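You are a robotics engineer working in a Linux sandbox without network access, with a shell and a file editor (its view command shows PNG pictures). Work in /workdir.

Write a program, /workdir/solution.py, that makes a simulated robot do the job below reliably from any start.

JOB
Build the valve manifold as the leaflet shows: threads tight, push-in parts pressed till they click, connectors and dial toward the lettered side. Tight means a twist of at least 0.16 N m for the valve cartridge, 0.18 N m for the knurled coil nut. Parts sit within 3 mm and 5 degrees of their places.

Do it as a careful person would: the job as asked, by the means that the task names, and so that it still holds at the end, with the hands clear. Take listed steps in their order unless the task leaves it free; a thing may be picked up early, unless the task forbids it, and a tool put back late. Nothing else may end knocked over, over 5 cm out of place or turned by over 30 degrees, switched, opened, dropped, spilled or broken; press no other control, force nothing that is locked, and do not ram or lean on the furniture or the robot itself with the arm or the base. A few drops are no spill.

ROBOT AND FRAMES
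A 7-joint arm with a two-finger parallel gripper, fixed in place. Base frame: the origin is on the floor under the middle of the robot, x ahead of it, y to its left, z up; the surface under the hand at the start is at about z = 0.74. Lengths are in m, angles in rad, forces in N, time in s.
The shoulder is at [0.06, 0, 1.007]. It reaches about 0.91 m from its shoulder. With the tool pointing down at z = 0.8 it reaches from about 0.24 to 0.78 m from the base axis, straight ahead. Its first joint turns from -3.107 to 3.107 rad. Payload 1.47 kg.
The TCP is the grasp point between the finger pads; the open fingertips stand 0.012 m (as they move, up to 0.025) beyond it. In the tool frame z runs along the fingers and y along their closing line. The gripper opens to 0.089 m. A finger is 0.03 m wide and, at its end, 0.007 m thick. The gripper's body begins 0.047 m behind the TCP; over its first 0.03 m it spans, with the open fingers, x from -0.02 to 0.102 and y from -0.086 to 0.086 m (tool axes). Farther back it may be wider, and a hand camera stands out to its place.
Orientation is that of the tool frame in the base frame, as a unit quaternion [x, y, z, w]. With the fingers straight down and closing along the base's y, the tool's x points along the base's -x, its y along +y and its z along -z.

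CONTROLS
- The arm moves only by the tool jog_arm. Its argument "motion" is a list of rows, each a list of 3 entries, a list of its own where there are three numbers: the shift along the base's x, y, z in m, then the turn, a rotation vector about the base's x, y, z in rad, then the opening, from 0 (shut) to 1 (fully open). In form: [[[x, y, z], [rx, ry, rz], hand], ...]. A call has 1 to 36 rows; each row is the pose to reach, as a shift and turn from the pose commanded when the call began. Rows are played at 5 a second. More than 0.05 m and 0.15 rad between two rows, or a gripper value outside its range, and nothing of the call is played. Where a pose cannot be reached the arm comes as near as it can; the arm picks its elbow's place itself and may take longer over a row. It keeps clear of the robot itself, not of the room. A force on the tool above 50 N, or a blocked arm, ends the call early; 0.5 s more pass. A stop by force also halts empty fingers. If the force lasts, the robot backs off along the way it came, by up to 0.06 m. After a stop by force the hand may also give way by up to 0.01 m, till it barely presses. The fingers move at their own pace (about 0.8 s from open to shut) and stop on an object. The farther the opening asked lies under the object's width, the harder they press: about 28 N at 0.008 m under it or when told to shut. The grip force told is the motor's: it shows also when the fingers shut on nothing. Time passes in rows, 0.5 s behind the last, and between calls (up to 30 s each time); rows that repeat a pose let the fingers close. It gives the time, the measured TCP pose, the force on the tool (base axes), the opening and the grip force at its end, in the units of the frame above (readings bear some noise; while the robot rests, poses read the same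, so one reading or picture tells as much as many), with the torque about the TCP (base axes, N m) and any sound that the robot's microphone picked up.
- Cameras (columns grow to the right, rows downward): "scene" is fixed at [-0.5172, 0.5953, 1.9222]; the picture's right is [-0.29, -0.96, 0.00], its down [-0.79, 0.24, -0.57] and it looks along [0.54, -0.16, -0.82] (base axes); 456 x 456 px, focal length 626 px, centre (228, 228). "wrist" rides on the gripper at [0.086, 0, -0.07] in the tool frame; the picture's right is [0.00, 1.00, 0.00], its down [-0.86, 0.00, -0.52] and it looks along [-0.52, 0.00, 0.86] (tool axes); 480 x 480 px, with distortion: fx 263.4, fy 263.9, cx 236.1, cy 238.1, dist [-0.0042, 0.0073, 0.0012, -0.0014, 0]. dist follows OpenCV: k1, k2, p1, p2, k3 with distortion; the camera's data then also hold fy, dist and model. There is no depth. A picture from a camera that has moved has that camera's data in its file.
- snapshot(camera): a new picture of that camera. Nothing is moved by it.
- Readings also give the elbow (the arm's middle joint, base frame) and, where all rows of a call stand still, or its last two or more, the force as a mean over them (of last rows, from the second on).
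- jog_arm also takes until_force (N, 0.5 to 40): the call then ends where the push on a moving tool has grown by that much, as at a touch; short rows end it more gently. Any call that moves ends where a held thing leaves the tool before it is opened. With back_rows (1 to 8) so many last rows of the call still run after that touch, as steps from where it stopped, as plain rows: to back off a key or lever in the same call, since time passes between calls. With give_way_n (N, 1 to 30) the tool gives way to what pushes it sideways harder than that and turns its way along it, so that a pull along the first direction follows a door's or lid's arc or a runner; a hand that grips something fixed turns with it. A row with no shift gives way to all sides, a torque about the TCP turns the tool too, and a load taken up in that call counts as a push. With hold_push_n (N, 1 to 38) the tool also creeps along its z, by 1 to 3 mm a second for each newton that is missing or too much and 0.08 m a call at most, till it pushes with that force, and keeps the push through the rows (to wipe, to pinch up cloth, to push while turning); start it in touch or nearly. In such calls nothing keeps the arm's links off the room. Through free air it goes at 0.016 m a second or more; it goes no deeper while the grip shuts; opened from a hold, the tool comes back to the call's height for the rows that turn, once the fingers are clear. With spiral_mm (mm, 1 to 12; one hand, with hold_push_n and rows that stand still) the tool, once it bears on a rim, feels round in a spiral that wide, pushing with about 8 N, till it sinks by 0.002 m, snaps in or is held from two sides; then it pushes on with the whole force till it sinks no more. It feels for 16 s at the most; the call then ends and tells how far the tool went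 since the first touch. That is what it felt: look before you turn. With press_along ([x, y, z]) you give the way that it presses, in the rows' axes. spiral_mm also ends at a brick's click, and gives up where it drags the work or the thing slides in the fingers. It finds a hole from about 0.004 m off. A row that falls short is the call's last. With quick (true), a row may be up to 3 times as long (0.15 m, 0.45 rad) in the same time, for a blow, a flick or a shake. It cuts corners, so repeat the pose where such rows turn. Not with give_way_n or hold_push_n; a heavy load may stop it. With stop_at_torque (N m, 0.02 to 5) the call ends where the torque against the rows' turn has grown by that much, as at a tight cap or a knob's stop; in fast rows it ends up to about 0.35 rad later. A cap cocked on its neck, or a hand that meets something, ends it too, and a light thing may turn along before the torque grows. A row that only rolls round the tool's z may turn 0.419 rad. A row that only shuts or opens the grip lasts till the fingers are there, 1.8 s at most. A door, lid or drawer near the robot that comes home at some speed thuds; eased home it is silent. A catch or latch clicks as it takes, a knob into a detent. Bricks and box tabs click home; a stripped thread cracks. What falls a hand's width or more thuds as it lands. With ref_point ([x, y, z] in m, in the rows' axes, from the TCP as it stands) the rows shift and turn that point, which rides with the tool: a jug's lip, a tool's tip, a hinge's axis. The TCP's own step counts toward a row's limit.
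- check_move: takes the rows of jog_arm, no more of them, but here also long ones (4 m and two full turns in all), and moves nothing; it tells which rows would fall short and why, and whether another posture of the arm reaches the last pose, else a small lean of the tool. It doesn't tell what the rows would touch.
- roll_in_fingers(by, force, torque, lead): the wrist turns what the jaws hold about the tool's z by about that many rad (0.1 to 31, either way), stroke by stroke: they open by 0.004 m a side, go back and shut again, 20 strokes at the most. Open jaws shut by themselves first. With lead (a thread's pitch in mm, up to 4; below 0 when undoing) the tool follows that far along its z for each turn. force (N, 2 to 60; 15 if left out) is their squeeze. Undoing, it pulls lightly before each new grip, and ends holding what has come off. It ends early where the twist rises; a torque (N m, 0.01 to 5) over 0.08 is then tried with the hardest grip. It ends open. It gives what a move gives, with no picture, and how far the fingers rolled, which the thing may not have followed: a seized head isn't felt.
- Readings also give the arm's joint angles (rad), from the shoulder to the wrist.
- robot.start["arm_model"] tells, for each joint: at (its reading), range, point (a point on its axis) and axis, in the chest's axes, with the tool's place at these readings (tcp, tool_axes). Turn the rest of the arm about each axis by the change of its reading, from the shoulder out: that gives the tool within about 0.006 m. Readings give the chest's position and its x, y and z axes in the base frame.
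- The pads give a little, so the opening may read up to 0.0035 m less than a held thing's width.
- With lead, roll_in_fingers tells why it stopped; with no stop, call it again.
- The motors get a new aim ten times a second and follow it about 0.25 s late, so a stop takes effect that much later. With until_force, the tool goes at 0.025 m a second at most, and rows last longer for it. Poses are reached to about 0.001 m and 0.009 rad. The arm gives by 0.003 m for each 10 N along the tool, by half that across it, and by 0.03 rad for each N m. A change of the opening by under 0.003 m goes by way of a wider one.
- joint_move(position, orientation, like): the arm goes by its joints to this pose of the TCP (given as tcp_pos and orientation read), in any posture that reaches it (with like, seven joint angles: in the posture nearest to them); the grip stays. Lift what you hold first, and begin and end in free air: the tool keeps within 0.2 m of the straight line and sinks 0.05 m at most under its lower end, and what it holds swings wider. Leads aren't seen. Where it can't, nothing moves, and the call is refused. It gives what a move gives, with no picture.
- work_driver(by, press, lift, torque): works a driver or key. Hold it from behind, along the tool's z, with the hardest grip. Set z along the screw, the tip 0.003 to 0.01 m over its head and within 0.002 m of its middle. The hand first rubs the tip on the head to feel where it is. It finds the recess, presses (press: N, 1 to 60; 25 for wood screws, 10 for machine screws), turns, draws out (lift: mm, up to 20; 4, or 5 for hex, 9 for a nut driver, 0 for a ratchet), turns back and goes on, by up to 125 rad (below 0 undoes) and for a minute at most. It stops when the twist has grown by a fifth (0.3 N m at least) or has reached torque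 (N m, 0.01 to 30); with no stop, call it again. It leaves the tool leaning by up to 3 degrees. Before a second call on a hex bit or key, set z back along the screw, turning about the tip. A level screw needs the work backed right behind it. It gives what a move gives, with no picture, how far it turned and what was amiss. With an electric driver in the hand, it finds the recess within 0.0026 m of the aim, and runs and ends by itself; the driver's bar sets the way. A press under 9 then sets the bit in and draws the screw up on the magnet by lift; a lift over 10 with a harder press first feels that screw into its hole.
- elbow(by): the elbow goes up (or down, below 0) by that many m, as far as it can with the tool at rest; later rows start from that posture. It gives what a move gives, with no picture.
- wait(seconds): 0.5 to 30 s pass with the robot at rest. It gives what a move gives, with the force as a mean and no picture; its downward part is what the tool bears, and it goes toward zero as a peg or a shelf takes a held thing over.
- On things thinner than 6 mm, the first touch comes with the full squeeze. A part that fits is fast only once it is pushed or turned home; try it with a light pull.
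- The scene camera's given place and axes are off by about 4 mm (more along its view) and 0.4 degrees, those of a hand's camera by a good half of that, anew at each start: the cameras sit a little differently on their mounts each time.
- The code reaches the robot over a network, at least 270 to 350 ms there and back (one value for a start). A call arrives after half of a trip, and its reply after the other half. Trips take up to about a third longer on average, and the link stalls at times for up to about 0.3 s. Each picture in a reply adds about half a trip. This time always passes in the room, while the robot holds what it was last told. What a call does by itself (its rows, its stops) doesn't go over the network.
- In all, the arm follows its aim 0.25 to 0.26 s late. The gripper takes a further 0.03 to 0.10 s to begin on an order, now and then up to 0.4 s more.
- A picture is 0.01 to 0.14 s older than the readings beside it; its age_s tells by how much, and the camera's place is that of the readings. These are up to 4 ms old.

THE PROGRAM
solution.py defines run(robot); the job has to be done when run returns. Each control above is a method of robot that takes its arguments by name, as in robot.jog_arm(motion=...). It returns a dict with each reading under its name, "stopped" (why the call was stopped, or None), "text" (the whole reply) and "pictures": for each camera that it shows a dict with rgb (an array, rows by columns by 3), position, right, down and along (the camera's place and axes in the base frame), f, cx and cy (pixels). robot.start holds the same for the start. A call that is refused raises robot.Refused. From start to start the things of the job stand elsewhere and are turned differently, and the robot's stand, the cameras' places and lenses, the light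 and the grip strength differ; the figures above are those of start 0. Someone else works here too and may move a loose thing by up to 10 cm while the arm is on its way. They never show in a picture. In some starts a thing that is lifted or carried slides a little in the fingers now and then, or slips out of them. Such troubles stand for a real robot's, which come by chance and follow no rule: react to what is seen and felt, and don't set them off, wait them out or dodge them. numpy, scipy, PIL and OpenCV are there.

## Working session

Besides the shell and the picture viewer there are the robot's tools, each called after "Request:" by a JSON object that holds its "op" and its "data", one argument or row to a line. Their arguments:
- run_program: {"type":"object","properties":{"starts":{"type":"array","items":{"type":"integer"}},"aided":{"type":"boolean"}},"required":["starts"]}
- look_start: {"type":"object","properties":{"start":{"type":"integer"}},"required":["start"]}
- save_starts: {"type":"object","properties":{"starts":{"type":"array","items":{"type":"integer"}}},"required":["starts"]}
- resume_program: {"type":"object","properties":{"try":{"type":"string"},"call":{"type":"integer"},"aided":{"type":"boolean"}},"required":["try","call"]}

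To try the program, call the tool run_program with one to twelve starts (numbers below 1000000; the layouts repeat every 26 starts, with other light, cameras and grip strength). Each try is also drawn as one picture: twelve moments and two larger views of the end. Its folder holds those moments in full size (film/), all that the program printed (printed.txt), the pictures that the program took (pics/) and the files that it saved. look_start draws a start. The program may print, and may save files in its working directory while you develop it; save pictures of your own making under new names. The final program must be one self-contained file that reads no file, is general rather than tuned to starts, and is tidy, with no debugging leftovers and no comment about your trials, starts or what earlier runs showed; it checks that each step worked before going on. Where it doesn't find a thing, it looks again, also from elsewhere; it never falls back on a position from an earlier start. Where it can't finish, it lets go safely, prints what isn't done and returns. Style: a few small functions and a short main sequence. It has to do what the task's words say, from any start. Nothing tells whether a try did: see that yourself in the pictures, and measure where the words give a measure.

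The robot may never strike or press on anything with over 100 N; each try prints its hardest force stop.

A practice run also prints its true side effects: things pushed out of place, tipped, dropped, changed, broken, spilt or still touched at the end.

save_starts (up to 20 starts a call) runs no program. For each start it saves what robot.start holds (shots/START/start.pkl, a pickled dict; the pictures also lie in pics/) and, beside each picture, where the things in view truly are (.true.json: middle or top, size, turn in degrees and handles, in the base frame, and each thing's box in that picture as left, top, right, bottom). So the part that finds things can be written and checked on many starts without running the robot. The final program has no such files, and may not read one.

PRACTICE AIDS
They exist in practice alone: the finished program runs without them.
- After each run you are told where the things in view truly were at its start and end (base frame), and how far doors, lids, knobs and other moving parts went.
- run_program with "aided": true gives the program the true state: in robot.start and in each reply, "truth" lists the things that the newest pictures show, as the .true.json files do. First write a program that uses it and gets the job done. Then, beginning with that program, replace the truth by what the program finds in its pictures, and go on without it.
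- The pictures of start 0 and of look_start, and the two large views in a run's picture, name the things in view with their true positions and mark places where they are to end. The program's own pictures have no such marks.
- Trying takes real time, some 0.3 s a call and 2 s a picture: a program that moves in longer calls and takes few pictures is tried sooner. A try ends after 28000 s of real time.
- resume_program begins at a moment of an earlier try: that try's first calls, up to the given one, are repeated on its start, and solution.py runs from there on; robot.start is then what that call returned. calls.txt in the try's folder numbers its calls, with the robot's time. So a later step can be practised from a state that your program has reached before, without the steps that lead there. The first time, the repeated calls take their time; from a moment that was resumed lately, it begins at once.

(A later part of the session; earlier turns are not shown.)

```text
truly, at the end (base frame, m): gauze strainer middle [0.677, -0.112, 0.749], turned 3.0 degrees; solenoid coil middle [0.666, -0.203, 0.76], turned 92.0 degrees; gauze strainer middle [0.483, -0.294, 0.749], turned -9.0 degrees; solenoid coil middle [0.352, -0.301, 0.76], turned -73.0 degrees; steel poppet middle [0.375, -0.021, 0.751], turned -57.0 degrees; steel poppet middle [0.339, -0.004, 0.751], turned 47.0 degrees; valve cartridge middle [0.591, 0.471, 0.778], turned -19.0 degrees; knurled coil nut middle [0.299, -0.12, 0.747], turned -99.0 degrees; coil connector middle [0.631, -0.064, 0.757], turned 17.0 degrees; valve cartridge middle [0.574, 0.096, 0.778], turned -173.0 degrees; knurled coil nut middle [0.553, -0.227, 0.747], turned 21.0 degrees; coil connector middle [0.515, -0.338, 0.757],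 turned 144.0 degrees; brass bung middle [0.371, 0.196, 0.752], turned -39.0 degrees; brass bung middle [0.58, -0.04, 0.752], turned -131.0 degrees; red dust stopper middle [0.588, 0.286, 0.751], turned -22.0 degrees; red dust stopper middle [0.613, 0.139, 0.751], turned 58.0 degrees
0. 3. 2.] F [0.1, 0.4, -0.4] T [-0.01, -0.01, 0.03] w 0.0889 0.1  
CAL [0.45148645 0.02980329] -89.99840092223427 [-0.4 -1.9  2.9 -5.9  0.6 -0.6] 0.3837696445854175
    17.1 swing [0.4711, 0.4803, 1.0206] e [-0.4  0.5  0.6] [-3.  0.  0.] F [0.3, 0.5, -0.3] T [-0.01, -0.02, 0.02] w 0.0889 0.0  
    20.1 swing [0.4713, 0.3108, 1.0202] e [-0.2  1.   0.2] [-3.  0.  0.] F [0.7, 0.5, 0.6] T [0.02, -0.01, -0.03] w 0.0889 0.0  
    21.9 swing [0.471, 0.14, 1.0196] e [-0.5  0.2 -0.4] [ 0.  0. -3.] F [0.0, -1.0, -0.5] T [0.02, -0.02, 0.02] w 0.0889 0.0  
    23.8 swing [0.4712, -0.0301, 1.0198] e [-0.3  0.1 -0.2] [ 0.  0. -3.] F [-0.3, 0.0, 0.1] T [0.08, 0.0, 0.01] w 0.0889 0.1  
    25.9 swing [0.4712, -0.1998, 1.0197] e [-0.3  0.4 -0.3] [-1.  1. -3.] F [0.5, 0.0, -0.5] T [0.01, -0.01, 0.02] w 0.0889 0.0  
    28.0 swing [0.4703, -0.3702, 1.0194] e [-1.2 -0.  -0.6] [-1.  1. -3.] F [-0.3, -0.1, -0.3] T [0.0, 0.02, 0.0] w 0.0889 0.0  
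    30.3 jog [0.4713, -0.3703, 1.02] e [-0.2 -0.1  0. ] [-1.  1. -3.] F [-0.4, -0.2, 0.4] T [0.0, 0.01, 0.0] w 0.0889 0.0  {'mean force': [-0.21, 0.02, 0.06]}
    33.5 swing [0.3721, 0.1865, 0.92] e [ 0.3 -0.5  0. ] [-3. -0.  0.] F [0.4, -0.6, 0.6] T [0.0, -0.02, -0.01] w 0.0889 0.1  
    35.1 jog [0.3722, 0.1866, 0.8499] e [ 0.4 -0.4 -0.1] [-3. -0.  0.] F [0.0, -1.0, 0.6] T [-0.02, -0.01, -0.01] w 0.0889 0.2  
    36.8 jog [0.3717, 0.1869, 0.9188] e [-0.1 -0.1 -1.2] [-1. -1.  0.] F [-1.0, -0.2, -0.3] T [-0.01, -0.02, 0.0] w 0.0889 0.1  
    41.0 swing [0.5166, -0.331, 0.9198] e [ 0.5  0.1 -0.2] [2. 1. 2.] F [0.4, 0.1, -0.3] T [0.01, 0.01, 0.01] w 0.0889 0.0  
    42.4 jog [0.515, -0.3301, 0.8498] e [-1.1  1.  -0.2] [2. 1. 2.] F [0.2, -0.1, -0.3] T [0.0, 0.01, 0.0] w 0.0889 0.0  
    44.1 jog [0.5154, -0.3293, 0.9186] e [-0.7  1.8 -1.4] [2. 1. 2.] F [-1.3, -0.2, -1.3] T [0.03, -0.01, -0.03] w 0.0889 0.1  
    47.0 swing [0.3305, 0.0047, 0.9202] e [ 0.9 -0.6  0.2] [ 2.  4. -0.] F [0.1, -1.4, 0.1] T [0.01, -0.01, -0.01] w 0.0889 0.1  
    48.5 jog [0.3295, 0.0053, 0.8506] e [-0.1  0.   0.6] [-1.  3. -0.] F [-0.7, -0.2, -0.1] T [0.02, 0.02, 0.03] w 0.0889 0.0  
    50.2 jog [0.3295, 0.0053, 0.9196] e [-0.1  0.  -0.4] [ 0.  0. -0.] F [-0.1, -0.5, 0.3] T [-0.01, 0.02, -0.01] w 0.0889 0.1  
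    53.2 swing [0.2771, -0.1319, 0.92] e [-0.  -0.5  0. ] [ 3. -3.  5.] F [-0.1, -0.5, 0.3] T [-0.04, 0.0, 0.01] w 0.0889 0.0  
    54.6 jog [0.2768, -0.1322, 0.8493] e [-0.3 -0.8 -0.7] [ 0. -2.  3.] F [0.3, 0.5, 0.1] T [0.01, -0.03, -0.02] w 0.0889 0.1

start 7: the program ran to its end; ended at 40 s after 28 calls; force stops 0; side effects: none; picture: runs/008_start7/film.png
truly, at the start (base frame, m): gauze strainer middle [0.531, 0.106, 0.749], turned -110.0 degrees; solenoid coil middle [0.432, 0.172, 0.76], turned 101.0 degrees; gauze strainer middle [0.512, 0.051, 0.749], turned 41.0 degrees; solenoid coil middle [0.707, 0.063, 0.76], turned 44.0 degrees; steel poppet middle [0.412, 0.578, 0.751], turned 65.0 degrees; steel poppet middle [0.622, 0.375, 0.751], turned -142.0 degrees; valve cartridge middle [0.263, 0.301, 0.778], turned -118.0 degrees; knurled coil nut middle [0.578, 0.059, 0.747], turned 84.0 degrees; coil connector middle [0.677, 0.288, 0.757], turned 94.0 degrees; valve cartridge middle [0.524, 0.514, 0.778], turned 62.0 degrees; knurled coil nut middle [0.739, 0.161, 0.747], turned 117.0 degrees; coil connector middle [0.557, 0.391, 0.757], turned -135.0 degrees; brass bung middle [0.535, 0.457, 0.752], turned -89.0 degrees; brass bung middle [0.298, 0.264, 0.752], turned -91.0 degrees; red dust stopper middle [0.159, 0.716, 0.751], turned 177.0 degrees; red dust stopper middle [0.175, 0.496, 0.751], turned 45.0 degrees
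truly, at the end (base frame, m): gauze strainer middle [0.531, 0.106, 0.749], turned -110.0 degrees; solenoid coil middle [0.432, 0.172, 0.76], turned 101.0 degrees; gauze strainer middle [0.512, 0.051, 0.749], turned 41.0 degrees; solenoid coil middle [0.707, 0.063, 0.76], turned 44.0 degrees; steel poppet middle [0.412, 0.578, 0.751], turned 65.0 degrees; steel poppet middle [0.622, 0.375, 0.751], turned -142.0 degrees; valve cartridge middle [0.263, 0.301, 0.778], turned -118.0 degrees; knurled coil nut middle [0.578, 0.059, 0.747], turned 84.0 degrees; coil connector middle [0.677, 0.288, 0.757], turned 94.0 degrees; valve cartridge middle [0.524, 0.514, 0.778], turned 62.0 degrees; knurled coil nut middle [0.739, 0.161, 0.747], turned 117.0 degrees; coil connector middle [0.557, 0.391, 0.757], turned -135.0 degrees; brass bung middle [0.535, 0.457, 0.752], turned -89.0 degrees; brass bung middle [0.298, 0.264, 0.752], turned -91.0 degrees; red dust stopper middle [0.159, 0.716, 0.751], turned 177.0 degrees; red dust stopper middle [0.482, 0.472, 0.751], turned 126.0 degrees
     3.2 swing [0.4356, 0.3596, 1.0299] e [ 0.6 -0.6 -0.1] [ 3. -1. -1.] F [-0.5, 0.3, -0.3] T [0.0, 0.01, -0.02] w 0.0887 0.0  
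[[ 0.70177035  0.71240324  0.          0.44000653]
 [-0.71240324  0.70177035  0.          0.34117405]
 [ 0.          0.          1.          0.78      ]
 [ 0.          0.          0.          1.        ]]
     6.6 swing [0.4622, 0.3624, 0.9298] e [ 0.1 -0.5 -0.2] [-3.  3.  2.] F [0.0, 0.5, -0.1] T [-0.02, -0.03, -0.02] w 0.0887 0.0  
     9.9 swing [0.4301, 0.3315, 0.9294] e [ 0.1  0.2 -0.6] [-1. -3.  2.] F [0.8, 0.2, -0.1] T [-0.04, -0.01, -0.02] w 0.0887 0.2  
    13.1 swing [0.4623, 0.3627, 0.93] e [ 0.2 -0.2  0. ] [ 1.  2. -1.] F [-0.7, -0.9, 0.2] T [0.02, 0.0, 0.0] w 0.0887 0.1  
CAL [0.4383274  0.34038477] -45.06761944037765 [ 0.6 -1.5  7.7 -4.6 -2.7  0.3] 0.17138005594488506
    17.2 swing [0.133, 0.6536, 1.0202] e [0.5 0.4 0.2] [ 3.  1. -2.] F [0.5, 0.4, 0.1] T [0.01, 0.0, -0.02] w 0.0887 0.0  
    20.1 swing [0.2546, 0.5531, 1.0202] e [-0.1  0.4  0.2] [ 1.  2. -2.] F [-0.4, 0.1, -0.2] T [0.0, -0.01, 0.0] w 0.0887 0.1  
    22.0 swing [0.3745, 0.4325, 1.0199] e [-0.3  0.1 -0.1] [ 3.  1. -2.] F [0.6, 0.7, 0.1] T [-0.01, -0.02, 0.02] w 0.0887 0.1  
    23.9 swing [0.4947, 0.3121, 1.0203] e [-0.2  0.1  0.3] [ 3.  3. -2.] F [0.6, 0.6, -0.6] T [0.01, 0.03, 0.01] w 0.0887 0.1  
    25.7 swing [0.6154, 0.1919, 1.0196] e [ 0.5  0.2 -0.4] [ 3.  3. -2.] F [0.2, 0.2, 0.6] T [0.03, 0.01, -0.01] w 0.0887 0.0  
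    27.9 swing [0.7152, 0.0692, 1.0199] e [ 0.1 -0.  -0.1] [ 0.  0. -2.] F [-0.9, -0.4, -0.2] T [0.03, 0.0, 0.02] w 0.0887 0.0  
    29.5 jog [0.7149, 0.0696, 1.02] e [-0.2  0.4  0. ] [-3. -1. -2.] F [0.0, 0.6, -0.4] T [0.03, 0.01, -0.01] w 0.0887 0.0  {'mean force': [-0.1, 0.06, -0.25]}
    32.7 swing [0.5379, 0.0765, 0.9204] e [ 0.8 -0.2  0.4] [-0.  3. -0.] F [0.2, 0.3, 0.3] T [-0.02, 0.01, 0.0] w 0.0887 0.0  
    34.1 jog [0.5366, 0.0771, 0.8501] e [-0.5  0.4  0.1] [-0.  3. -0.] F [0.0, -0.3, 0.3] T [0.01, 0.05, -0.03] w 0.0887 0.1  
    35.8 jog [0.5382, 0.0773, 0.9185] e [ 1.1  0.6 -1.5] [-0.  3. -0.] F [-0.5, -0.1, -0.3] T [0.02, -0.02, -0.02] w 0.0887 0.1  
    37.7 swing [0.3228, 0.2516, 0.9204] e [-0.2 -0.2  0.4] [0. 2. 1.] F [0.7, -0.3, 0.0] T [0.0, 0.01, -0.01] w 0.0887 0.0  
    39.1 jog [0.3228, 0.2509, 0.8488] e [-0.2 -0.9 -1.2] [ 1.  4. -3.] F [-0.6, 0.5, 0.7] T [0.0, 0.01, -0.01] w 0.0887 0.0

start 9: the program ran to its end; ended at 43 s after 28 calls; force stops 0; side effects: none; picture: runs/008_start9/film.png
truly, at the start (base frame, m): gauze strainer middle [0.726, 0.242, 0.749], turned -170.0 degrees; solenoid coil middle [0.499, 0.415, 0.76], turned -73.0 degrees; gauze strainer middle [0.461, 0.296, 0.749], turned 106.0 degrees; solenoid coil middle [0.612, 0.342, 0.76], turned 166.0 degrees; steel poppet middle [0.448, 0.474, 0.751], turned 70.0 degrees; steel poppet middle [0.288, 0.195, 0.751], turned 114.0 degrees; valve cartridge middle [0.092, 0.753, 0.778], turned -48.0 degrees; knurled coil nut middle [0.283, 0.219, 0.747], turned -69.0 degrees; coil connector middle [0.349, 0.154, 0.757], turned -119.0 degrees; valve cartridge middle [0.264, 0.674, 0.778], turned 60.0 degrees; knurled coil nut middle [0.563, 0.13, 0.747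], turned 31.0 degrees; coil connector middle [0.703, 0.167, 0.757], turned -3.0 degrees; brass bung middle [0.162, 0.398, 0.752], turned -169.0 degrees; brass bung middle [0.163, 0.725, 0.752], turned -133.0 degrees; red dust stopper middle [0.256, 0.554, 0.751], turned 169.0 degrees; red dust stopper middle [0.128, 0.722, 0.749], turned -45.0 degrees
truly, at the end (base frame, m): gauze strainer middle [0.726, 0.242, 0.749], turned -170.0 degrees; solenoid coil middle [0.499, 0.415, 0.76], turned -73.0 degrees; gauze strainer middle [0.461, 0.296, 0.749], turned 106.0 degrees; solenoid coil middle [0.612, 0.342, 0.76], turned 166.0 degrees; steel poppet middle [0.448, 0.474, 0.751], turned 70.0 degrees; steel poppet middle [0.288, 0.195, 0.751], turned 114.0 degrees; valve cartridge middle [0.092, 0.753, 0.778], turned -48.0 degrees; knurled coil nut middle [0.283, 0.219, 0.747], turned -69.0 degrees; coil connector middle [0.349, 0.154, 0.757], turned -119.0 degrees; valve cartridge middle [0.264, 0.674, 0.778], turned 60.0 degrees; knurled coil nut middle [0.563, 0.13, 0.747], turned 31.0 degrees; coil connector middle [0.703, 0.167, 0.757], turned -3.0 degrees; brass bung middle [0.162, 0.398, 0.752], turned -169.0 degrees; brass bung middle [0.163, 0.725, 0.752], turned -133.0 degrees; red dust stopper middle [0.25, 0.622, 0.751], turned -136.0 degrees; small pressure gauge middle [0.05, 0.454, 0.773], turned -179.0 degrees
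     2.6 swing [0.3875, 0.4037, 1.0305] e [ 0.5 -0.6  0.5] [-2. -1.  0.] F [0.9, 0.4, 0.2] T [0.03, 0.02, 0.02] w 0.0886 0.0  
[[ 0.70710678  0.70710678  0.          0.32763989]
 [-0.70710678  0.70710678  0.          0.37479383]
 [ 0.          0.          1.          0.78      ]
 [ 0.          0.          0.          1.        ]]
     6.2 swing [0.3495, 0.3969, 0.9298] e [-0.1  0.2 -0.2] [ 1.  2. -3.] F [0.3, 0.8, 0.1] T [0.03, 0.0, 0.01] w 0.0886 0.0  
     9.6 swing [0.3175, 0.3649, 0.9302] e [-0.2  0.   0.2] [0. 0. 0.] F [0.3, -0.1, 0.5] T [-0.02, 0.03, 0.03] w 0.0886 0.0  
    12.9 swing [0.3498, 0.3967, 0.9304] e [ 0.2 -0.   0.4] [-3.  3.  0.] F [0.6, -0.3, -0.3] T [0.0, 0.01, -0.01] w 0.0886 0.2  
CAL [0.33265309 0.37565366] -44.95918211960306 [ 2.  -3.8  0.7  0.2  3.1 -0.5] 0.1526433443359782
    17.4 swing [0.031, 0.6673, 1.0203] e [ 0.9 -0.5  0.3] [-3.  3. -3.] F [-0.6, 0.2, 0.3] T [0.04, 0.04, 0.02] w 0.0886 0.1  
    20.1 swing [0.1496, 0.5875, 1.0206] e [ 0.9 -0.2  0.6] [-3.  3. -3.] F [0.7, -0.2, -0.4] T [0.02, 0.01, -0.02] w 0.0886 0.0  
    22.9 swing [0.2687, 0.4677, 1.02] e [-0.2  0.2  0. ] [-3.  3. -0.] F [-0.5, -0.6, -0.9] T [0.0, 0.02, -0.03] w 0.0886 0.1  
    25.6 swing [0.3887, 0.3483, 1.02] e [-0.5  0.9  0. ] [-3.  3. -2.] F [0.5, 0.3, -0.7] T [-0.03, -0.02, 0.02] w 0.0886 0.1  
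    27.8 swing [0.5092, 0.2276, 1.0197] e [-0.3  0.3 -0.3] [-1.  3. -0.] F [-0.8, 0.0, 0.8] T [0.01, 0.02, 0.0] w 0.0886 0.1  
    29.9 swing [0.6301, 0.1075, 1.0192] e [ 0.3  0.3 -0.8] [-0.  4. -0.] F [-0.1, 0.0, -0.6] T [-0.01, -0.03, 0.0] w 0.0886 0.1  
    32.3 jog [0.6301, 0.1077, 1.0195] e [ 0.3  0.5 -0.5] [-3.  3. -2.] F [0.1, -0.2, -0.4] T [-0.02, -0.01, 0.02] w 0.0886 0.0  {'mean force': [-0.12, 0.05, 0.21]}
    35.7 swing [0.5142, 0.1093, 0.9201] e [-0.4 -0.5  0.1] [2. 0. 1.] F [0.3, 0.5, -0.2] T [0.01, 0.03, 0.03] w 0.0886 0.1  
    37.1 jog [0.5153, 0.1094, 0.85] e [ 0.7 -0.4  0. ] [2. 2. 3.] F [-0.5, 0.6, 0.1] T [0.0, 0.01, 0.0] w 0.0886 0.0  
    39.0 jog [0.5151, 0.1096, 0.9203] e [ 0.5 -0.2  0.3] [2. 0. 3.] F [-0.8, -0.4, -0.4] T [0.01, 0.03, -0.01] w 0.0886 0.1  
    41.4 swing [0.2777, 0.2202, 0.9202] e [-0.2  0.1  0.2] [ 2.  2. -1.] F [0.4, -0.6, 0.6] T [-0.02, 0.01, -0.03] w 0.0886 0.0  
    42.8 jog [0.278, 0.2199, 0.8496] e [ 0.1 -0.2 -0.4] [-0. -2. -1.] F [-0.2, 0.1, -0.4] T [-0.01, 0.01, -0.01] w 0.0886 0.0

start 11: the program ran to its end; ended at 51 s after 32 calls; force stops 0; side effects: none; picture: runs/008_start11/film.png
truly, at the start (base frame, m): gauze strainer middle [0.71, 0.117, 0.749], turned 155.0 degrees; solenoid coil middle [0.362, 0.217, 0.76], turned -175.0 degrees; gauze strainer middle [0.252, 0.186, 0.749], turned 29.0 degrees; solenoid coil middle [0.591, 0.146, 0.76], turned 26.0 degrees; steel poppet middle [0.298, 0.642, 0.751], turned 159.0 degrees; steel poppet middle [0.267, 0.248, 0.751], turned -142.0 degrees; valve cartridge middle [0.29, 0.77, 0.778], turned -96.0 degrees; knurled coil nut middle [0.698, 0.038, 0.747], turned 116.0 degrees; coil connector middle [0.248, 0.387, 0.757], turned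 -133.0 degrees; valve cartridge middle [0.156, 0.405, 0.778], turned -112.0 degrees; knurled coil nut middle [0.503, 0.219, 0.747], turned 88.0 degrees; coil connector middle [0.527, 0.459, 0.757], turned 149.0 degrees; brass bung middle [0.493, 0.489, 0.752], turned -113.0 degrees; brass bung middle [0.544, 0.375, 0.752], turned 155.0 degrees; red dust stopper middle [0.038, 0.697, 0.749], turned 50.0 degrees; red dust stopper middle [0.223, 0.607, 0.751], turned 77.0 degrees
truly, at the end (base frame, m): gauze strainer middle [0.71, 0.117, 0.749], turned 155.0 degrees; solenoid coil middle [0.362, 0.217, 0.76], turned -175.0 degrees; gauze strainer middle [0.252, 0.186, 0.749], turned 29.0 degrees; solenoid coil middle [0.591, 0.146, 0.76], turned 26.0 degrees; steel poppet middle [0.298, 0.642, 0.751], turned 159.0 degrees; steel poppet middle [0.267, 0.248, 0.751], turned -142.0 degrees; valve cartridge middle [0.29, 0.77, 0.778], turned -96.0 degrees; knurled coil nut middle [0.698, 0.038, 0.747], turned 116.0 degrees; coil connector middle [0.248, 0.387, 0.757], turned -133.0 degrees; valve cartridge middle [0.156, 0.405, 0.778], turned -112.0 degrees; knurled coil nut middle [0.503, 0.219, 0.747], turned 88.0 degrees; coil connector middle [0.527, 0.459, 0.757], turned 149.0 degrees; brass bung middle [0.493, 0.489, 0.752], turned -113.0 degrees; brass bung middle [0.544, 0.375, 0.752], turned 155.0 degrees; red dust stopper middle [0.223, 0.607, 0.751], turned 77.0 degrees; red dust stopper middle [0.091, 0.397, 0.751], turned -6.0 degrees
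        0.          1.          0.78      ]
 [ 0.          0.          0.          1.        ]]
     6.6 swing [0.3913, 0.3623, 0.9303] e [ 0.  -0.2  0.3] [ 1.  2. -3.] F [0.1, -0.7, -0.4] T [0.02, 0.01, -0.02] w 0.0885 0.0  
    10.0 swing [0.3596, 0.3305, 0.9299] e [-0.1  0.1 -0.1] [ 0.  0. -1.] F [-0.1, 0.0, 0.0] T [0.04, 0.01, 0.01] w 0.0885 0.0  
    13.5 swing [0.391, 0.3626, 0.9306] e [-0.3  0.1  0.6] [-2.  1.  3.] F [-0.1, 0.6, -0.5] T [-0.02, 0.0, -0.02] w 0.0885 0.1  
CAL [0.36838152 0.33945127] -45.16632825886228 [-1.  -2.   2.4 -9.9  0.7  3.1] 0.1466202287095453
    17.9 swing [0.0657, 0.6529, 1.0201] e [0.6 0.2 0.1] [-2.  1.  1.] F [-0.9, 0.0, 0.5] T [0.0, -0.03, 0.02] w 0.0885 0.0  
    20.9 swing [0.185, 0.5521, 1.0204] e [-0.2 -0.   0.4] [-2.  1.  1.] F [-0.1, -0.5, 0.3] T [0.0, -0.01, 0.01] w 0.0885 0.2  
    23.7 swing [0.3038, 0.4328, 1.02] e [-1.2  1.2  0. ] [-3.  3.  1.] F [0.6, -0.5, 0.9] T [0.02, -0.02, 0.0] w 0.0885 0.0  
    25.8 swing [0.4246, 0.3116, 1.0198] e [-0.3  0.6 -0.2] [2. 4. 0.] F [1.1, -0.4, 0.1] T [0.02, -0.02, -0.02] w 0.0885 0.0  
    28.1 swing [0.5445, 0.1916, 1.0198] e [-0.2  1.2 -0.2] [-0.  4.  1.] F [-0.5, -0.2, -0.7] T [0.02, 0.04, -0.01] w 0.0885 0.1  
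    31.0 swing [0.6642, 0.0705, 1.0199] e [-0.4  0.6 -0.1] [-2.  1.  1.] F [-0.5, 0.7, 0.1] T [0.01, 0.02, 0.0] w 0.0885 0.1  
    32.7 jog [0.6641, 0.0706, 1.0199] e [-0.5  0.7 -0.1] [-2.  1.  1.] F [0.0, -0.7, 1.0] T [0.0, 0.01, 0.0] w 0.0885 0.0  {'mean force': [-0.11, -0.08, -0.01]}
    35.7 swing [0.2666, 0.2479, 0.92] e [-0.4  0.6  0. ] [0. 0. 3.] F [0.1, 1.0, 0.1] T [0.02, 0.03, -0.01] w 0.0885 0.1  
    37.2 jog [0.2669, 0.2459, 0.8512] e [-0.1 -1.4  1.2] [-3.  3.  3.] F [1.1, 0.7, -0.4] T [-0.02, 0.03, 0.02] w 0.0885 0.1  
    39.1 jog [0.2653, 0.247, 0.9216] e [-1.7 -0.3  1.6] [ 1. -1.  3.] F [0.4, 0.0, 0.4] T [-0.04, 0.0, 0.0] w 0.0885 0.0  
    42.9 swing [0.4889, 0.2533, 0.9203] e [ 0.1 -0.1  0.3] [4. 2. 1.] F [-0.2, 0.8, 0.1] T [-0.01, 0.0, 0.01] w 0.0885 0.0  
    44.5 jog [0.4884, 0.2563, 0.85] e [-0.4  2.9  0. ] [4. 2. 4.] F [1.1, 0.4, 0.4] T [0.04, -0.04, 0.0] w 0.0885 0.0  
    46.4 jog [0.4886, 0.2543, 0.9194] e [-0.2  0.9 -0.6] [ 4. -1.  4.] F [0.0, 0.8, -0.9] T [0.0, -0.02, 0.01] w 0.0885 0.0  
    48.4 swing [0.2424, 0.1941, 0.92] e [-0.7  0.1  0. ] [ 3. -3. -1.] F [0.9, -0.3, 0.5] T [-0.02, 0.0, 0.02] w 0.0885 0.0  
    49.9 jog [0.2423, 0.1932, 0.8501] e [-0.8 -0.8  0.1] [ 3.  1. -3.] F [0.2, 0.0, 0.2] T [0.0, -0.02, 0.0] w 0.0885 0.0

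start 13: the program ran to its end; ended at 54 s after 32 calls; force stops 0; side effects: none; picture: runs/008_start13/film.png
truly, at the start (base frame, m): gauze strainer middle [0.657, -0.171, 0.749], turned -144.0 degrees; solenoid coil middle [0.687, 0.045, 0.76], turned -65.0 degrees; gauze strainer middle [0.392, -0.026, 0.749], turned -145.0 degrees; solenoid coil middle [0.578, -0.132, 0.76], turned 41.0 degrees; steel poppet middle [0.468, 0.221, 0.751], turned -102.0 degrees; steel poppet middle [0.44, 0.182, 0.751], turned 42.0 degrees; valve cartridge middle [0.356, 0.374, 0.778], turned -92.0 degrees; knurled coil nut middle [0.345, 0.15, 0.747], turned 122.0 degrees; coil connector middle [0.405, 0.069, 0.757], turned 123.0 degrees; valve cartridge middle [0.73, 0.388, 0.778], turned 44.0 degrees; knurled coil nut middle [0.479, -0.377, 0.747], turned -165.0 degrees; coil connector middle [0.456, -0.11, 0.757], turned 151.0 degrees; brass bung middle [0.416, 0.266, 0.752], turned -21.0 degrees; brass bung middle [0.353, 0.302, 0.752], turned 171.0 degrees; red dust stopper middle [0.528, 0.53, 0.751], turned -28.0 degrees; red dust stopper middle [0.606, 0.252, 0.75], turned 80.0 degrees
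truly, at the end (base frame, m): gauze strainer middle [0.657, -0.171, 0.749], turned -144.0 degrees; solenoid coil middle [0.687, 0.045, 0.76], turned -65.0 degrees; gauze strainer middle [0.392, -0.026, 0.749], turned -145.0 degrees; solenoid coil middle [0.578, -0.132, 0.76], turned 41.0 degrees; steel poppet middle [0.468, 0.221, 0.751], turned -102.0 degrees; steel poppet middle [0.44, 0.182, 0.751], turned 42.0 degrees; valve cartridge middle [0.356, 0.374, 0.778], turned -92.0 degrees; knurled coil nut middle [0.345, 0.15, 0.747], turned 122.0 degrees; coil connector middle [0.405, 0.069, 0.757], turned 123.0 degrees; valve cartridge middle [0.73, 0.388, 0.778], turned 44.0 degrees; knurled coil nut middle [0.479, -0.377, 0.747], turned -165.0 degrees; coil connector middle [0.456, -0.11, 0.757], turned 151.0 degrees; brass bung middle [0.416, 0.266, 0.752], turned -21.0 degrees; brass bung middle [0.353, 0.302, 0.752], turned 171.0 degrees; red dust stopper middle [0.528, 0.53, 0.751], turned -28.0 degrees; red dust stopper middle [0.606, 0.252, 0.75], turned 80.0 degrees
0.00000000e+00  0.00000000e+00  0.00000000e+00  1.00000000e+00]]
     7.8 swing [0.5317, 0.0803, 0.9299] e [-0.4  0.1 -0.1] [ 1. -1. -4.] F [-0.5, 0.7, 0.5] T [0.02, 0.0, -0.02] w 0.0887 0.1  
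    11.2 swing [0.4869, 0.0802, 0.9303] e [-0.2  0.   0.3] [ 4. -4. -4.] F [-0.2, -0.7, -0.4] T [0.01, -0.01, 0.0] w 0.0887 0.0  
    14.7 swing [0.5324, 0.0802, 0.9303] e [0.3 0.  0.3] [0. 6. 1.] F [0.1, 0.5, 0.2] T [-0.03, 0.0, -0.01] w 0.0887 0.1  
CAL [0.50122791 0.07948424] -89.89075623867672 [ 0.9 -0.9 -0.1 -0.9  0.4 -1.3] 0.16476946653952051
    19.3 swing [0.4948, 0.4988, 1.0202] e [ 0.7 -0.5  0.2] [-4. -1.  6.] F [-0.2, 0.2, -0.6] T [-0.03, -0.02, -0.01] w 0.0887 0.0  
    22.6 swing [0.5205, 0.3596, 1.0197] e [-0.2  0.1 -0.3] [-4. -1.  6.] F [-1.5, 0.2, 0.6] T [0.01, 0.0, 0.0] w 0.0887 0.2  
    24.9 swing [0.5209, 0.1897, 1.0197] e [-0.1  0.2 -0.3] [ 1.  1. -3.] F [-0.1, 0.0, 0.2] T [-0.01, -0.02, -0.01] w 0.0887 0.1  
    27.0 swing [0.5213, 0.0191, 1.02] e [-0.  -0.4  0. ] [ 3. -0. -3.] F [0.2, -0.3, 0.7] T [0.0, -0.02, 0.01] w 0.0887 0.0  
    29.3 swing [0.5214, -0.1511, 1.0201] e [-0.3 -0.6  0.1] [ 0.  3. -3.] F [-1.0, 0.1, -0.5] T [-0.03, 0.0, 0.01] w 0.0887 0.1  
    31.7 swing [0.521, -0.3213, 1.0195] e [-1.  -0.8 -0.5] [ 3. -0. -3.] F [-0.6, -0.1, 0.1] T [0.08, -0.04, 0.01] w 0.0887 0.1  
    33.3 jog [0.5219, -0.3199, 1.0201] e [-0.1  0.6  0.1] [ 3. -0.  0.] F [-0.1, 0.3, 0.1] T [0.02, -0.01, 0.0] w 0.0887 0.0  {'mean force': [0.05, -0.12, -0.16]}
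    36.8 swing [0.3624, 0.2657, 0.9196] e [ 0.7  0.  -0.4] [-3.  2. -1.] F [0.2, -0.8, -0.5] T [0.0, 0.01, -0.02] w 0.0887 0.0  
    38.3 jog [0.3625, 0.2644, 0.851] e [ 0.8 -1.3  1. ] [-3.  2. -1.] F [0.5, -0.1, 0.3] T [0.0, 0.01, 0.0] w 0.0887 0.0  
    40.1 jog [0.3629, 0.2655, 0.9201] e [ 1.2 -0.2  0.1] [ 3. -2. -1.] F [-1.0, -0.9, -0.6] T [0.04, 0.0, 0.0] w 0.0887 0.0  
    43.4 swing [0.3019, 0.1623, 0.9199] e [ 0.5 -1.  -0.1] [4. 1. 5.] F [0.5, 0.3, 0.0] T [-0.02, 0.0, -0.02] w 0.0887 0.0  
    45.0 jog [0.3015, 0.1617, 0.851] e [ 0.1 -1.6  1. ] [ 0.  2. -1.] F [-0.3, 0.1, 0.6] T [0.01, -0.03, 0.02] w 0.0887 0.0  
    46.8 jog [0.3018, 0.1614, 0.9192] e [ 0.4 -1.9 -0.8] [ 2. -2. -1.] F [-0.1, -0.6, -0.4] T [0.01, -0.03, -0.01] w 0.0887 0.1  
    51.5 swing [0.4404, -0.163, 0.9199] e [ 0.1 -0.1 -0.1] [ 2. -3. -2.] F [0.3, -0.4, -0.2] T [-0.03, -0.03, 0.03] w 0.0887 0.0  
    52.9 jog [0.4387, -0.1627, 0.8484] e [-1.6  0.2 -1.6] [ 3. -0. -2.] F [-0.4, -0.8, -0.3] T [0.0, -0.01, 0.0] w 0.0887 0.0

start 15: the program ran to its end; ended at 52 s after 32 calls; force stops 0; side effects: none; picture: runs/008_start15/film.png
truly, at the start (base frame, m): gauze strainer middle [0.395, -0.214, 0.749], turned -24.0 degrees; solenoid coil middle [0.402, -0.377, 0.76], turned 138.0 degrees; gauze strainer middle [0.344, -0.035, 0.749], turned 6.0 degrees; solenoid coil middle [0.611, -0.016, 0.76], turned -180.0 degrees; steel poppet middle [0.33, -0.015, 0.751], turned 28.0 degrees; steel poppet middle [0.519, 0.501, 0.751], turned -159.0 degrees; valve cartridge middle [0.616, 0.295, 0.778], turned -152.0 degrees; knurled coil nut middle [0.376, -0.125, 0.747], turned 74.0 degrees; coil connector middle [0.33, -0.231, 0.757], turned 119.0 degrees; valve cartridge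 middle [0.309, 0.251, 0.778], turned 94.0 degrees; knurled coil nut middle [0.31, -0.418, 0.747], turned -127.0 degrees; coil connector middle [0.476, -0.247, 0.757], turned 37.0 degrees; brass bung middle [0.536, 0.331, 0.752], turned 40.0 degrees; brass bung middle [0.301, 0.199, 0.752], turned 166.0 degrees; red dust stopper middle [0.346, 0.152, 0.751], turned 82.0 degrees; red dust stopper middle [0.383, 0.221, 0.751], turned -61.0 degrees
truly, at the end (base frame, m): gauze strainer middle [0.395, -0.214, 0.749], turned -24.0 degrees; solenoid coil middle [0.402, -0.377, 0.76], turned 138.0 degrees; gauze strainer middle [0.344, -0.035, 0.749], turned 6.0 degrees; solenoid coil middle [0.611, -0.016, 0.76], turned -180.0 degrees; steel poppet middle [0.33, -0.015, 0.751], turned 28.0 degrees; steel poppet middle [0.519, 0.501, 0.751], turned -159.0 degrees; valve cartridge middle [0.616, 0.295, 0.778], turned -152.0 degrees; knurled coil nut middle [0.376, -0.125, 0.747], turned 74.0 degrees; coil connector middle [0.33, -0.231, 0.757], turned 119.0 degrees; valve cartridge middle [0.309, 0.251, 0.778], turned 94.0 degrees; coil connector middle [0.476, -0.247, 0.757], turned 37.0 degrees; brass bung middle [0.536, 0.331, 0.752], turned 40.0 degrees; brass bung middle [0.301, 0.199, 0.752], turned 166.0 degrees; red dust stopper middle [0.346, 0.152, 0.751], turned 82.0 degrees; red dust stopper middle [0.383, 0.221, 0.751], turned -61.0 degrees; red dust stopper middle [0.403, 0.485, 0.75], turned 140.0 degrees
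1]
 [ 0.00000000e+00  0.00000000e+00  0.00000000e+00  1.00000000e+00]]
     7.3 swing [0.4826, 0.0304, 0.9297] e [-0.2 -0.1 -0.3] [ 1. -1. -2.] F [0.4, -0.5, -0.2] T [0.05, 0.0, -0.01] w 0.0886 0.0  
    10.6 swing [0.4376, 0.0301, 0.9307] e [-0.2 -0.4  0.7] [ 2. -4.  0.] F [-0.6, -0.5, 0.4] T [0.03, 0.03, 0.0] w 0.0886 0.0  
    13.9 swing [0.4827, 0.0306, 0.9301] e [-0.1  0.1  0.1] [ 3. -0. -2.] F [0.2, 0.2, 0.0] T [-0.04, -0.04, 0.01] w 0.0886 0.1  
CAL [0.45133761 0.02942224] -90.00852440853242 [ 0.7 -0.8 -4.4 -2.5  3.4 -1.1] 0.15000183457046426
    18.3 swing [0.4723, 0.4786, 1.0204] e [ 0.9 -0.8  0.4] [-3.  0.  3.] F [0.0, -0.2, -0.2] T [0.02, -0.01, -0.02] w 0.0886 0.1  
    21.4 swing [0.472, 0.3101, 1.0205] e [0.6 0.7 0.5] [-3.  0.  3.] F [-0.5, 0.4, 0.3] T [0.01, 0.04, 0.02] w 0.0886 0.1  
    23.3 swing [0.4707, 0.1391, 1.0203] e [-0.7 -0.3  0.3] [ 1. -1.  0.] F [-0.5, -0.4, 0.7] T [-0.01, 0.03, -0.01] w 0.0886 0.0  
    25.4 swing [0.4713, -0.0306, 1.0199] e [-0.  -0.  -0.1] [0. 0. 3.] F [-0.3, 0.5, 0.2] T [-0.02, -0.02, 0.01] w 0.0886 0.0  
    27.5 swing [0.4708, -0.201, 1.02] e [-0.5 -0.4  0. ] [0. 0. 0.] F [0.6, -0.1, -0.8] T [-0.01, 0.0, 0.01] w 0.0886 0.0  
    29.6 swing [0.4711, -0.3708, 1.0196] e [-0.2 -0.2 -0.4] [0. 0. 0.] F [-0.1, -0.4, -1.1] T [-0.02, 0.01, -0.01] w 0.0886 0.1  
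    31.1 jog [0.4718, -0.3702, 1.0204] e [0.5 0.4 0.4] [-3.  0.  1.] F [-0.3, -0.3, -0.7] T [0.0, -0.01, -0.01] w 0.0886 0.1  {'mean force': [-0.22, 0.04, -0.12]}
    36.0 swing [0.3698, -0.0827, 0.9201] e [-0.1  0.5  0.1] [-1. -2. -4.] F [-1.0, 0.4, 0.9] T [0.03, 0.03, 0.0] w 0.0886 0.1  
    37.4 jog [0.3694, -0.0828, 0.8494] e [-0.5  0.4 -0.6] [-1. -2. -3.] F [-0.3, 0.6, 0.3] T [-0.02, 0.02, -0.04] w 0.0886 0.1  
    39.2 jog [0.37, -0.0832, 0.9197] e [ 0.1 -0.  -0.3] [-3. -3. -3.] F [0.2, -0.6, -0.2] T [0.04, 0.02, 0.01] w 0.0886 0.0  
    43.7 swing [0.3739, 0.1276, 0.9203] e [0.5 0.7 0.3] [-4. -0. -3.] F [-0.6, 0.4, 0.3] T [0.03, 0.01, 0.01] w 0.0886 0.0  
    45.1 jog [0.3737, 0.128, 0.8499] e [ 0.3  1.1 -0.1] [ 0.  0. -1.] F [0.1, 0.5, 1.3] T [0.01, -0.01, -0.02] w 0.0886 0.1  
    46.9 jog [0.3739, 0.1265, 0.9213] e [ 0.5 -0.4  1.3] [ 1. -3. -1.] F [0.1, 0.5, 0.3] T [0.0, 0.0, 0.01] w 0.0886 0.1  
    49.6 swing [0.5952, -0.0457, 0.9203] e [0.1 0.9 0.3] [-3.  1. -2.] F [0.4, 0.0, -0.5] T [-0.01, 0.02, -0.04] w 0.0886 0.1  
    51.8 jog [0.5957, -0.0467, 0.8494] e [ 0.6 -0.1 -0.6] [-3.  1. -2.] F [-0.6, 0.6, 0.6] T [-0.01, 0.03, 0.01] w 0.0886 0.1

start 17: the program ran to its end; ended at 49 s after 32 calls; force stops 0; side effects: none; picture: runs/008_start17/film.png
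truly, at the start (base frame, m): gauze strainer middle [0.618, 0.255, 0.749], turned -144.0 degrees; solenoid coil middle [0.696, 0.169, 0.76], turned 114.0 degrees; gauze strainer middle [0.327, 0.353, 0.749], turned -98.0 degrees; solenoid coil middle [0.367, 0.255, 0.76], turned -160.0 degrees; steel poppet middle [0.239, 0.74, 0.751], turned 121.0 degrees; steel poppet middle [0.574, 0.474, 0.751], turned 72.0 degrees; valve cartridge middle [0.115, 0.538, 0.778], turned -40.0 degrees; knurled coil nut middle [0.405, 0.149, 0.747], turned -48.0 degrees; coil connector middle [0.604, 0.04, 0.757], turned -159.0 degrees; valve cartridge middle [0.052, 0.779, 0.778], turned -122.0 degrees; knurled coil nut middle [0.519, 0.163, 0.747], turned -20.0 degrees; coil connector middle [0.459, 0.19, 0.757], turned 104.0 degrees; brass bung middle [0.166, 0.455, 0.75], turned -51.0 degrees; brass bung middle [0.404, 0.554, 0.752], turned 176.0 degrees; red dust stopper middle [0.019, 0.592, 0.751], turned -13.0 degrees; red dust stopper middle [0.178, 0.42, 0.751], turned 107.0 degrees
truly, at the end (base frame, m): gauze strainer middle [0.618, 0.255, 0.749], turned -144.0 degrees; solenoid coil middle [0.696, 0.169, 0.76], turned 114.0 degrees; gauze strainer middle [0.327, 0.353, 0.749], turned -98.0 degrees; solenoid coil middle [0.367, 0.255, 0.76], turned -160.0 degrees; steel poppet middle [0.239, 0.74, 0.751], turned 121.0 degrees; steel poppet middle [0.574, 0.474, 0.751], turned 72.0 degrees; valve cartridge middle [0.115, 0.538, 0.778], turned -40.0 degrees; knurled coil nut middle [0.405, 0.149, 0.747], turned -48.0 degrees; coil connector middle [0.604, 0.04, 0.757], turned -159.0 degrees; knurled coil nut middle [0.519, 0.163, 0.747], turned -20.0 degrees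; coil connector middle [0.459, 0.19, 0.757], turned 104.0 degrees; brass bung middle [0.404, 0.554, 0.752], turned 176.0 degrees; red dust stopper middle [0.019, 0.592, 0.751], turned -13.0 degrees; red dust stopper middle [0.178, 0.42, 0.751], turned 107.0 degrees; red dust stopper middle [0.275, 0.647, 0.751], turned 179.0 degrees; small pressure gauge middle [0.258, 0.395, 0.773], turned -148.0 degrees
  0.78      ]
 [ 0.          0.          0.          1.        ]]
     6.6 swing [0.4248, 0.3988, 0.9297] e [-0.4  0.3 -0.3] [-4.  2. -3.] F [-0.7, -0.3, -0.5] T [0.01, 0.0, 0.04] w 0.0888 0.1  
     9.9 swing [0.3928, 0.3662, 0.9296] e [-0.3 -0.7 -0.4] [ 3. -1. -0.] F [-0.6, -0.5, 0.4] T [-0.04, -0.01, 0.0] w 0.0888 0.0  
    13.3 swing [0.4258, 0.3982, 0.9296] e [ 0.6 -0.3 -0.4] [-1. -2.  2.] F [-0.3, -0.3, 0.9] T [-0.03, -0.02, 0.0] w 0.0888 0.1  
CAL [0.40391404 0.37489429] -44.91261640549597 [ 1.4 -0.7  2.2 -2.3  2.5 -3.5] 0.14118694904163365
    16.9 swing [0.0967, 0.6664, 1.0201] e [-0.4 -0.4  0.1] [ 1.  2. -2.] F [0.7, -1.3, -0.3] T [0.01, 0.03, -0.01] w 0.0888 0.1  
    19.3 swing [0.2202, 0.5864, 1.0197] e [ 0.5 -0.3 -0.3] [ 3.  3. -4.] F [0.2, -0.8, 0.4] T [0.01, 0.02, -0.01] w 0.0888 0.1  
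    21.3 swing [0.3404, 0.4666, 1.0196] e [ 0.3 -0.1 -0.4] [ 5.  2. -2.] F [-0.3, -0.3, -0.1] T [0.05, 0.02, -0.02] w 0.0888 0.1  
    24.0 swing [0.4601, 0.3473, 1.0201] e [-0.4  0.6  0.1] [ 1.  2. -2.] F [-0.6, 0.7, -0.4] T [-0.03, 0.0, 0.01] w 0.0888 0.1  
    26.0 swing [0.581, 0.227, 1.0205] e [0.1 0.3 0.5] [ 3.  3. -4.] F [-0.5, -0.1, -0.4] T [0.02, -0.03, -0.01] w 0.0888 0.0  
    28.4 swing [0.7007, 0.1073, 1.0209] e [-0.6  0.7  0.9] [ 4.  0. -4.] F [0.7, 0.0, -0.8] T [0.0, -0.02, -0.01] w 0.0888 0.0  
    30.7 jog [0.7011, 0.1064, 1.0196] e [-0.2 -0.2 -0.4] [ 1.  2. -4.] F [0.5, 0.6, -1.1] T [-0.02, 0.0, -0.01] w 0.0888 0.0  {'mean force': [-0.14, 0.13, -0.12]}
    33.2 swing [0.485, 0.1462, 0.9193] e [-0.3 -0.1 -0.7] [-2.  1. -1.] F [0.6, 0.0, -0.5] T [-0.01, -0.04, -0.03] w 0.0888 0.1  
    34.6 jog [0.488, 0.1464, 0.8494] e [ 2.7  0.1 -0.6] [-1.  3. -1.] F [-0.6, -0.6, -0.1] T [0.0, -0.01, 0.01] w 0.0888 0.1  
    36.4 jog [0.4857, 0.1473, 0.918] e [ 0.4  1.  -2. ] [-2.  1. -1.] F [0.0, -1.0, -0.2] T [0.0, -0.03, 0.01] w 0.0888 0.1  
    39.6 swing [0.0647, 0.5676, 0.9203] e [ 1.  -0.3  0.3] [ 2.  1. -0.] F [-0.6, 0.4, -0.6] T [-0.01, 0.0, 0.0] w 0.0888 0.1  
    41.8 jog [0.0621, 0.5677, 0.8517] e [-1.6 -0.2  1.7] [ 2.  1. -0.] F [0.6, -0.9, 0.3] T [-0.01, 0.02, 0.01] w 0.0888 0.0  
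    43.6 jog [0.0637, 0.5662, 0.9211] e [ 0.  -1.7  1.1] [ 2.  1. -0.] F [-0.3, -0.1, -0.5] T [-0.04, 0.02, 0.02] w 0.0888 0.0  
    46.4 swing [0.3205, 0.2411, 0.92] e [0.6 0.  0. ] [4. 1. 0.] F [-0.1, 0.3, 0.7] T [0.0, -0.06, 0.0] w 0.0888 0.1  
    47.8 jog [0.3197, 0.2382, 0.8487] e [-0.2 -2.9 -1.3] [2. 0. 2.] F [-0.8, 0.1, 0.7] T [0.0, -0.02, 0.0] w 0.0888 0.1

start 18: the program ran to its end; ended at 47 s after 32 calls; force stops 0; side effects: none; picture: runs/008_start18/film.png
truly, at the start (base frame, m): gauze strainer middle [0.436, -0.075, 0.749], turned 154.0 degrees; solenoid coil middle [0.639, -0.086, 0.76], turned 113.0 degrees; gauze strainer middle [0.347, 0.087, 0.749], turned 21.0 degrees; solenoid coil middle [0.459, -0.192, 0.76], turned -10.0 degrees; steel poppet middle [0.34, -0.006, 0.751], turned 158.0 degrees; steel poppet middle [0.367, 0.209, 0.751], turned -35.0 degrees; valve cartridge middle [0.345, 0.247, 0.751], turned 80.0 degrees; knurled coil nut middle [0.311, -0.224, 0.747], turned -110.0 degrees; coil connector middle [0.499, -0.096, 0.757], turned 23.0 degrees; valve cartridge middle [0.391, 0.572, 0.778], turned 150.0 degrees; knurled coil nut middle [0.355, -0.073, 0.747], turned 68.0 degrees; coil connector middle [0.573, -0.313, 0.757], turned 129.0 degrees; brass bung middle [0.372, 0.172, 0.752], turned -101.0 degrees; brass bung middle [0.614, 0.167, 0.752], turned 124.0 degrees; red dust stopper middle [0.298, 0.271, 0.751], turned 94.0 degrees; red dust stopper middle [0.584, 0.484, 0.751], turned -42.0 degrees
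truly, at the end (base frame, m): gauze strainer middle [0.436, -0.075, 0.749], turned 154.0 degrees; solenoid coil middle [0.639, -0.086, 0.76], turned 113.0 degrees; gauze strainer middle [0.347, 0.087, 0.749], turned 21.0 degrees; solenoid coil middle [0.459, -0.192, 0.76], turned -10.0 degrees; steel poppet middle [0.367, 0.209, 0.751], turned -35.0 degrees; valve cartridge middle [0.345, 0.247, 0.751], turned 80.0 degrees; knurled coil nut middle [0.311, -0.224, 0.747], turned -110.0 degrees; coil connector middle [0.499, -0.096, 0.757], turned 23.0 degrees; valve cartridge middle [0.391, 0.572, 0.778], turned 150.0 degrees; coil connector middle [0.573, -0.313, 0.757], turned 129.0 degrees; brass bung middle [0.372, 0.172, 0.752], turned -101.0 degrees; brass bung middle [0.614, 0.167, 0.752], turned 124.0 degrees; red dust stopper middle [0.298, 0.271, 0.751], turned 94.0 degrees; red dust stopper middle [0.584, 0.484, 0.751], turned -42.0 degrees; red dust stopper middle [0.363, 0.461, 0.751], turned 87.0 degrees; small pressure gauge middle [0.549, 0.533, 0.773], turned 91.0 degrees
00e-01]
 [ 0.00000000e+00  0.00000000e+00  0.00000000e+00  1.00000000e+00]]
     7.2 swing [0.483, 0.0801, 0.9304] e [-0.4  0.1  0.4] [-1.  1. -4.] F [0.1, 0.2, -0.4] T [-0.02, 0.01, -0.02] w 0.0889 0.0  
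    10.5 swing [0.4377, 0.0801, 0.9308] e [-0.7  0.1  0.8] [-2. -2.  6.] F [-0.1, -0.3, 0.0] T [0.01, -0.02, -0.02] w 0.0889 0.1  
    13.7 swing [0.4831, 0.0803, 0.9303] e [-0.3  0.3  0.3] [-1.  1.  1.] F [-0.5, 0.2, -0.4] T [-0.01, 0.03, 0.01] w 0.0889 0.1  
CAL [0.45173522 0.08055312] -89.96917956192159 [-1.7 -1.3  2.5 -4.6  2.4 -2.1] 0.15058284347413453
    18.1 swing [0.4708, 0.5303, 1.0196] e [-0.7 -0.3 -0.4] [-1. -4.  3.] F [-0.7, -0.3, -0.8] T [-0.01, 0.04, 0.02] w 0.0889 0.1  
    20.8 swing [0.4719, 0.3599, 1.02] e [ 0.3 -0.7  0. ] [-0. -3.  3.] F [0.0, -0.5, 0.5] T [0.0, -0.03, 0.0] w 0.0889 0.0  
    22.9 swing [0.4718, 0.1901, 1.0204] e [ 0.1 -0.5  0.4] [-0. -3.  3.] F [0.3, 0.1, 0.3] T [0.02, -0.02, 0.01] w 0.0889 0.0  
    25.6 swing [0.4717, 0.0214, 1.02] e [-0.1  0.8  0. ] [-3.  0.  3.] F [0.2, 0.1, 0.2] T [0.03, 0.03, 0.01] w 0.0889 0.1  
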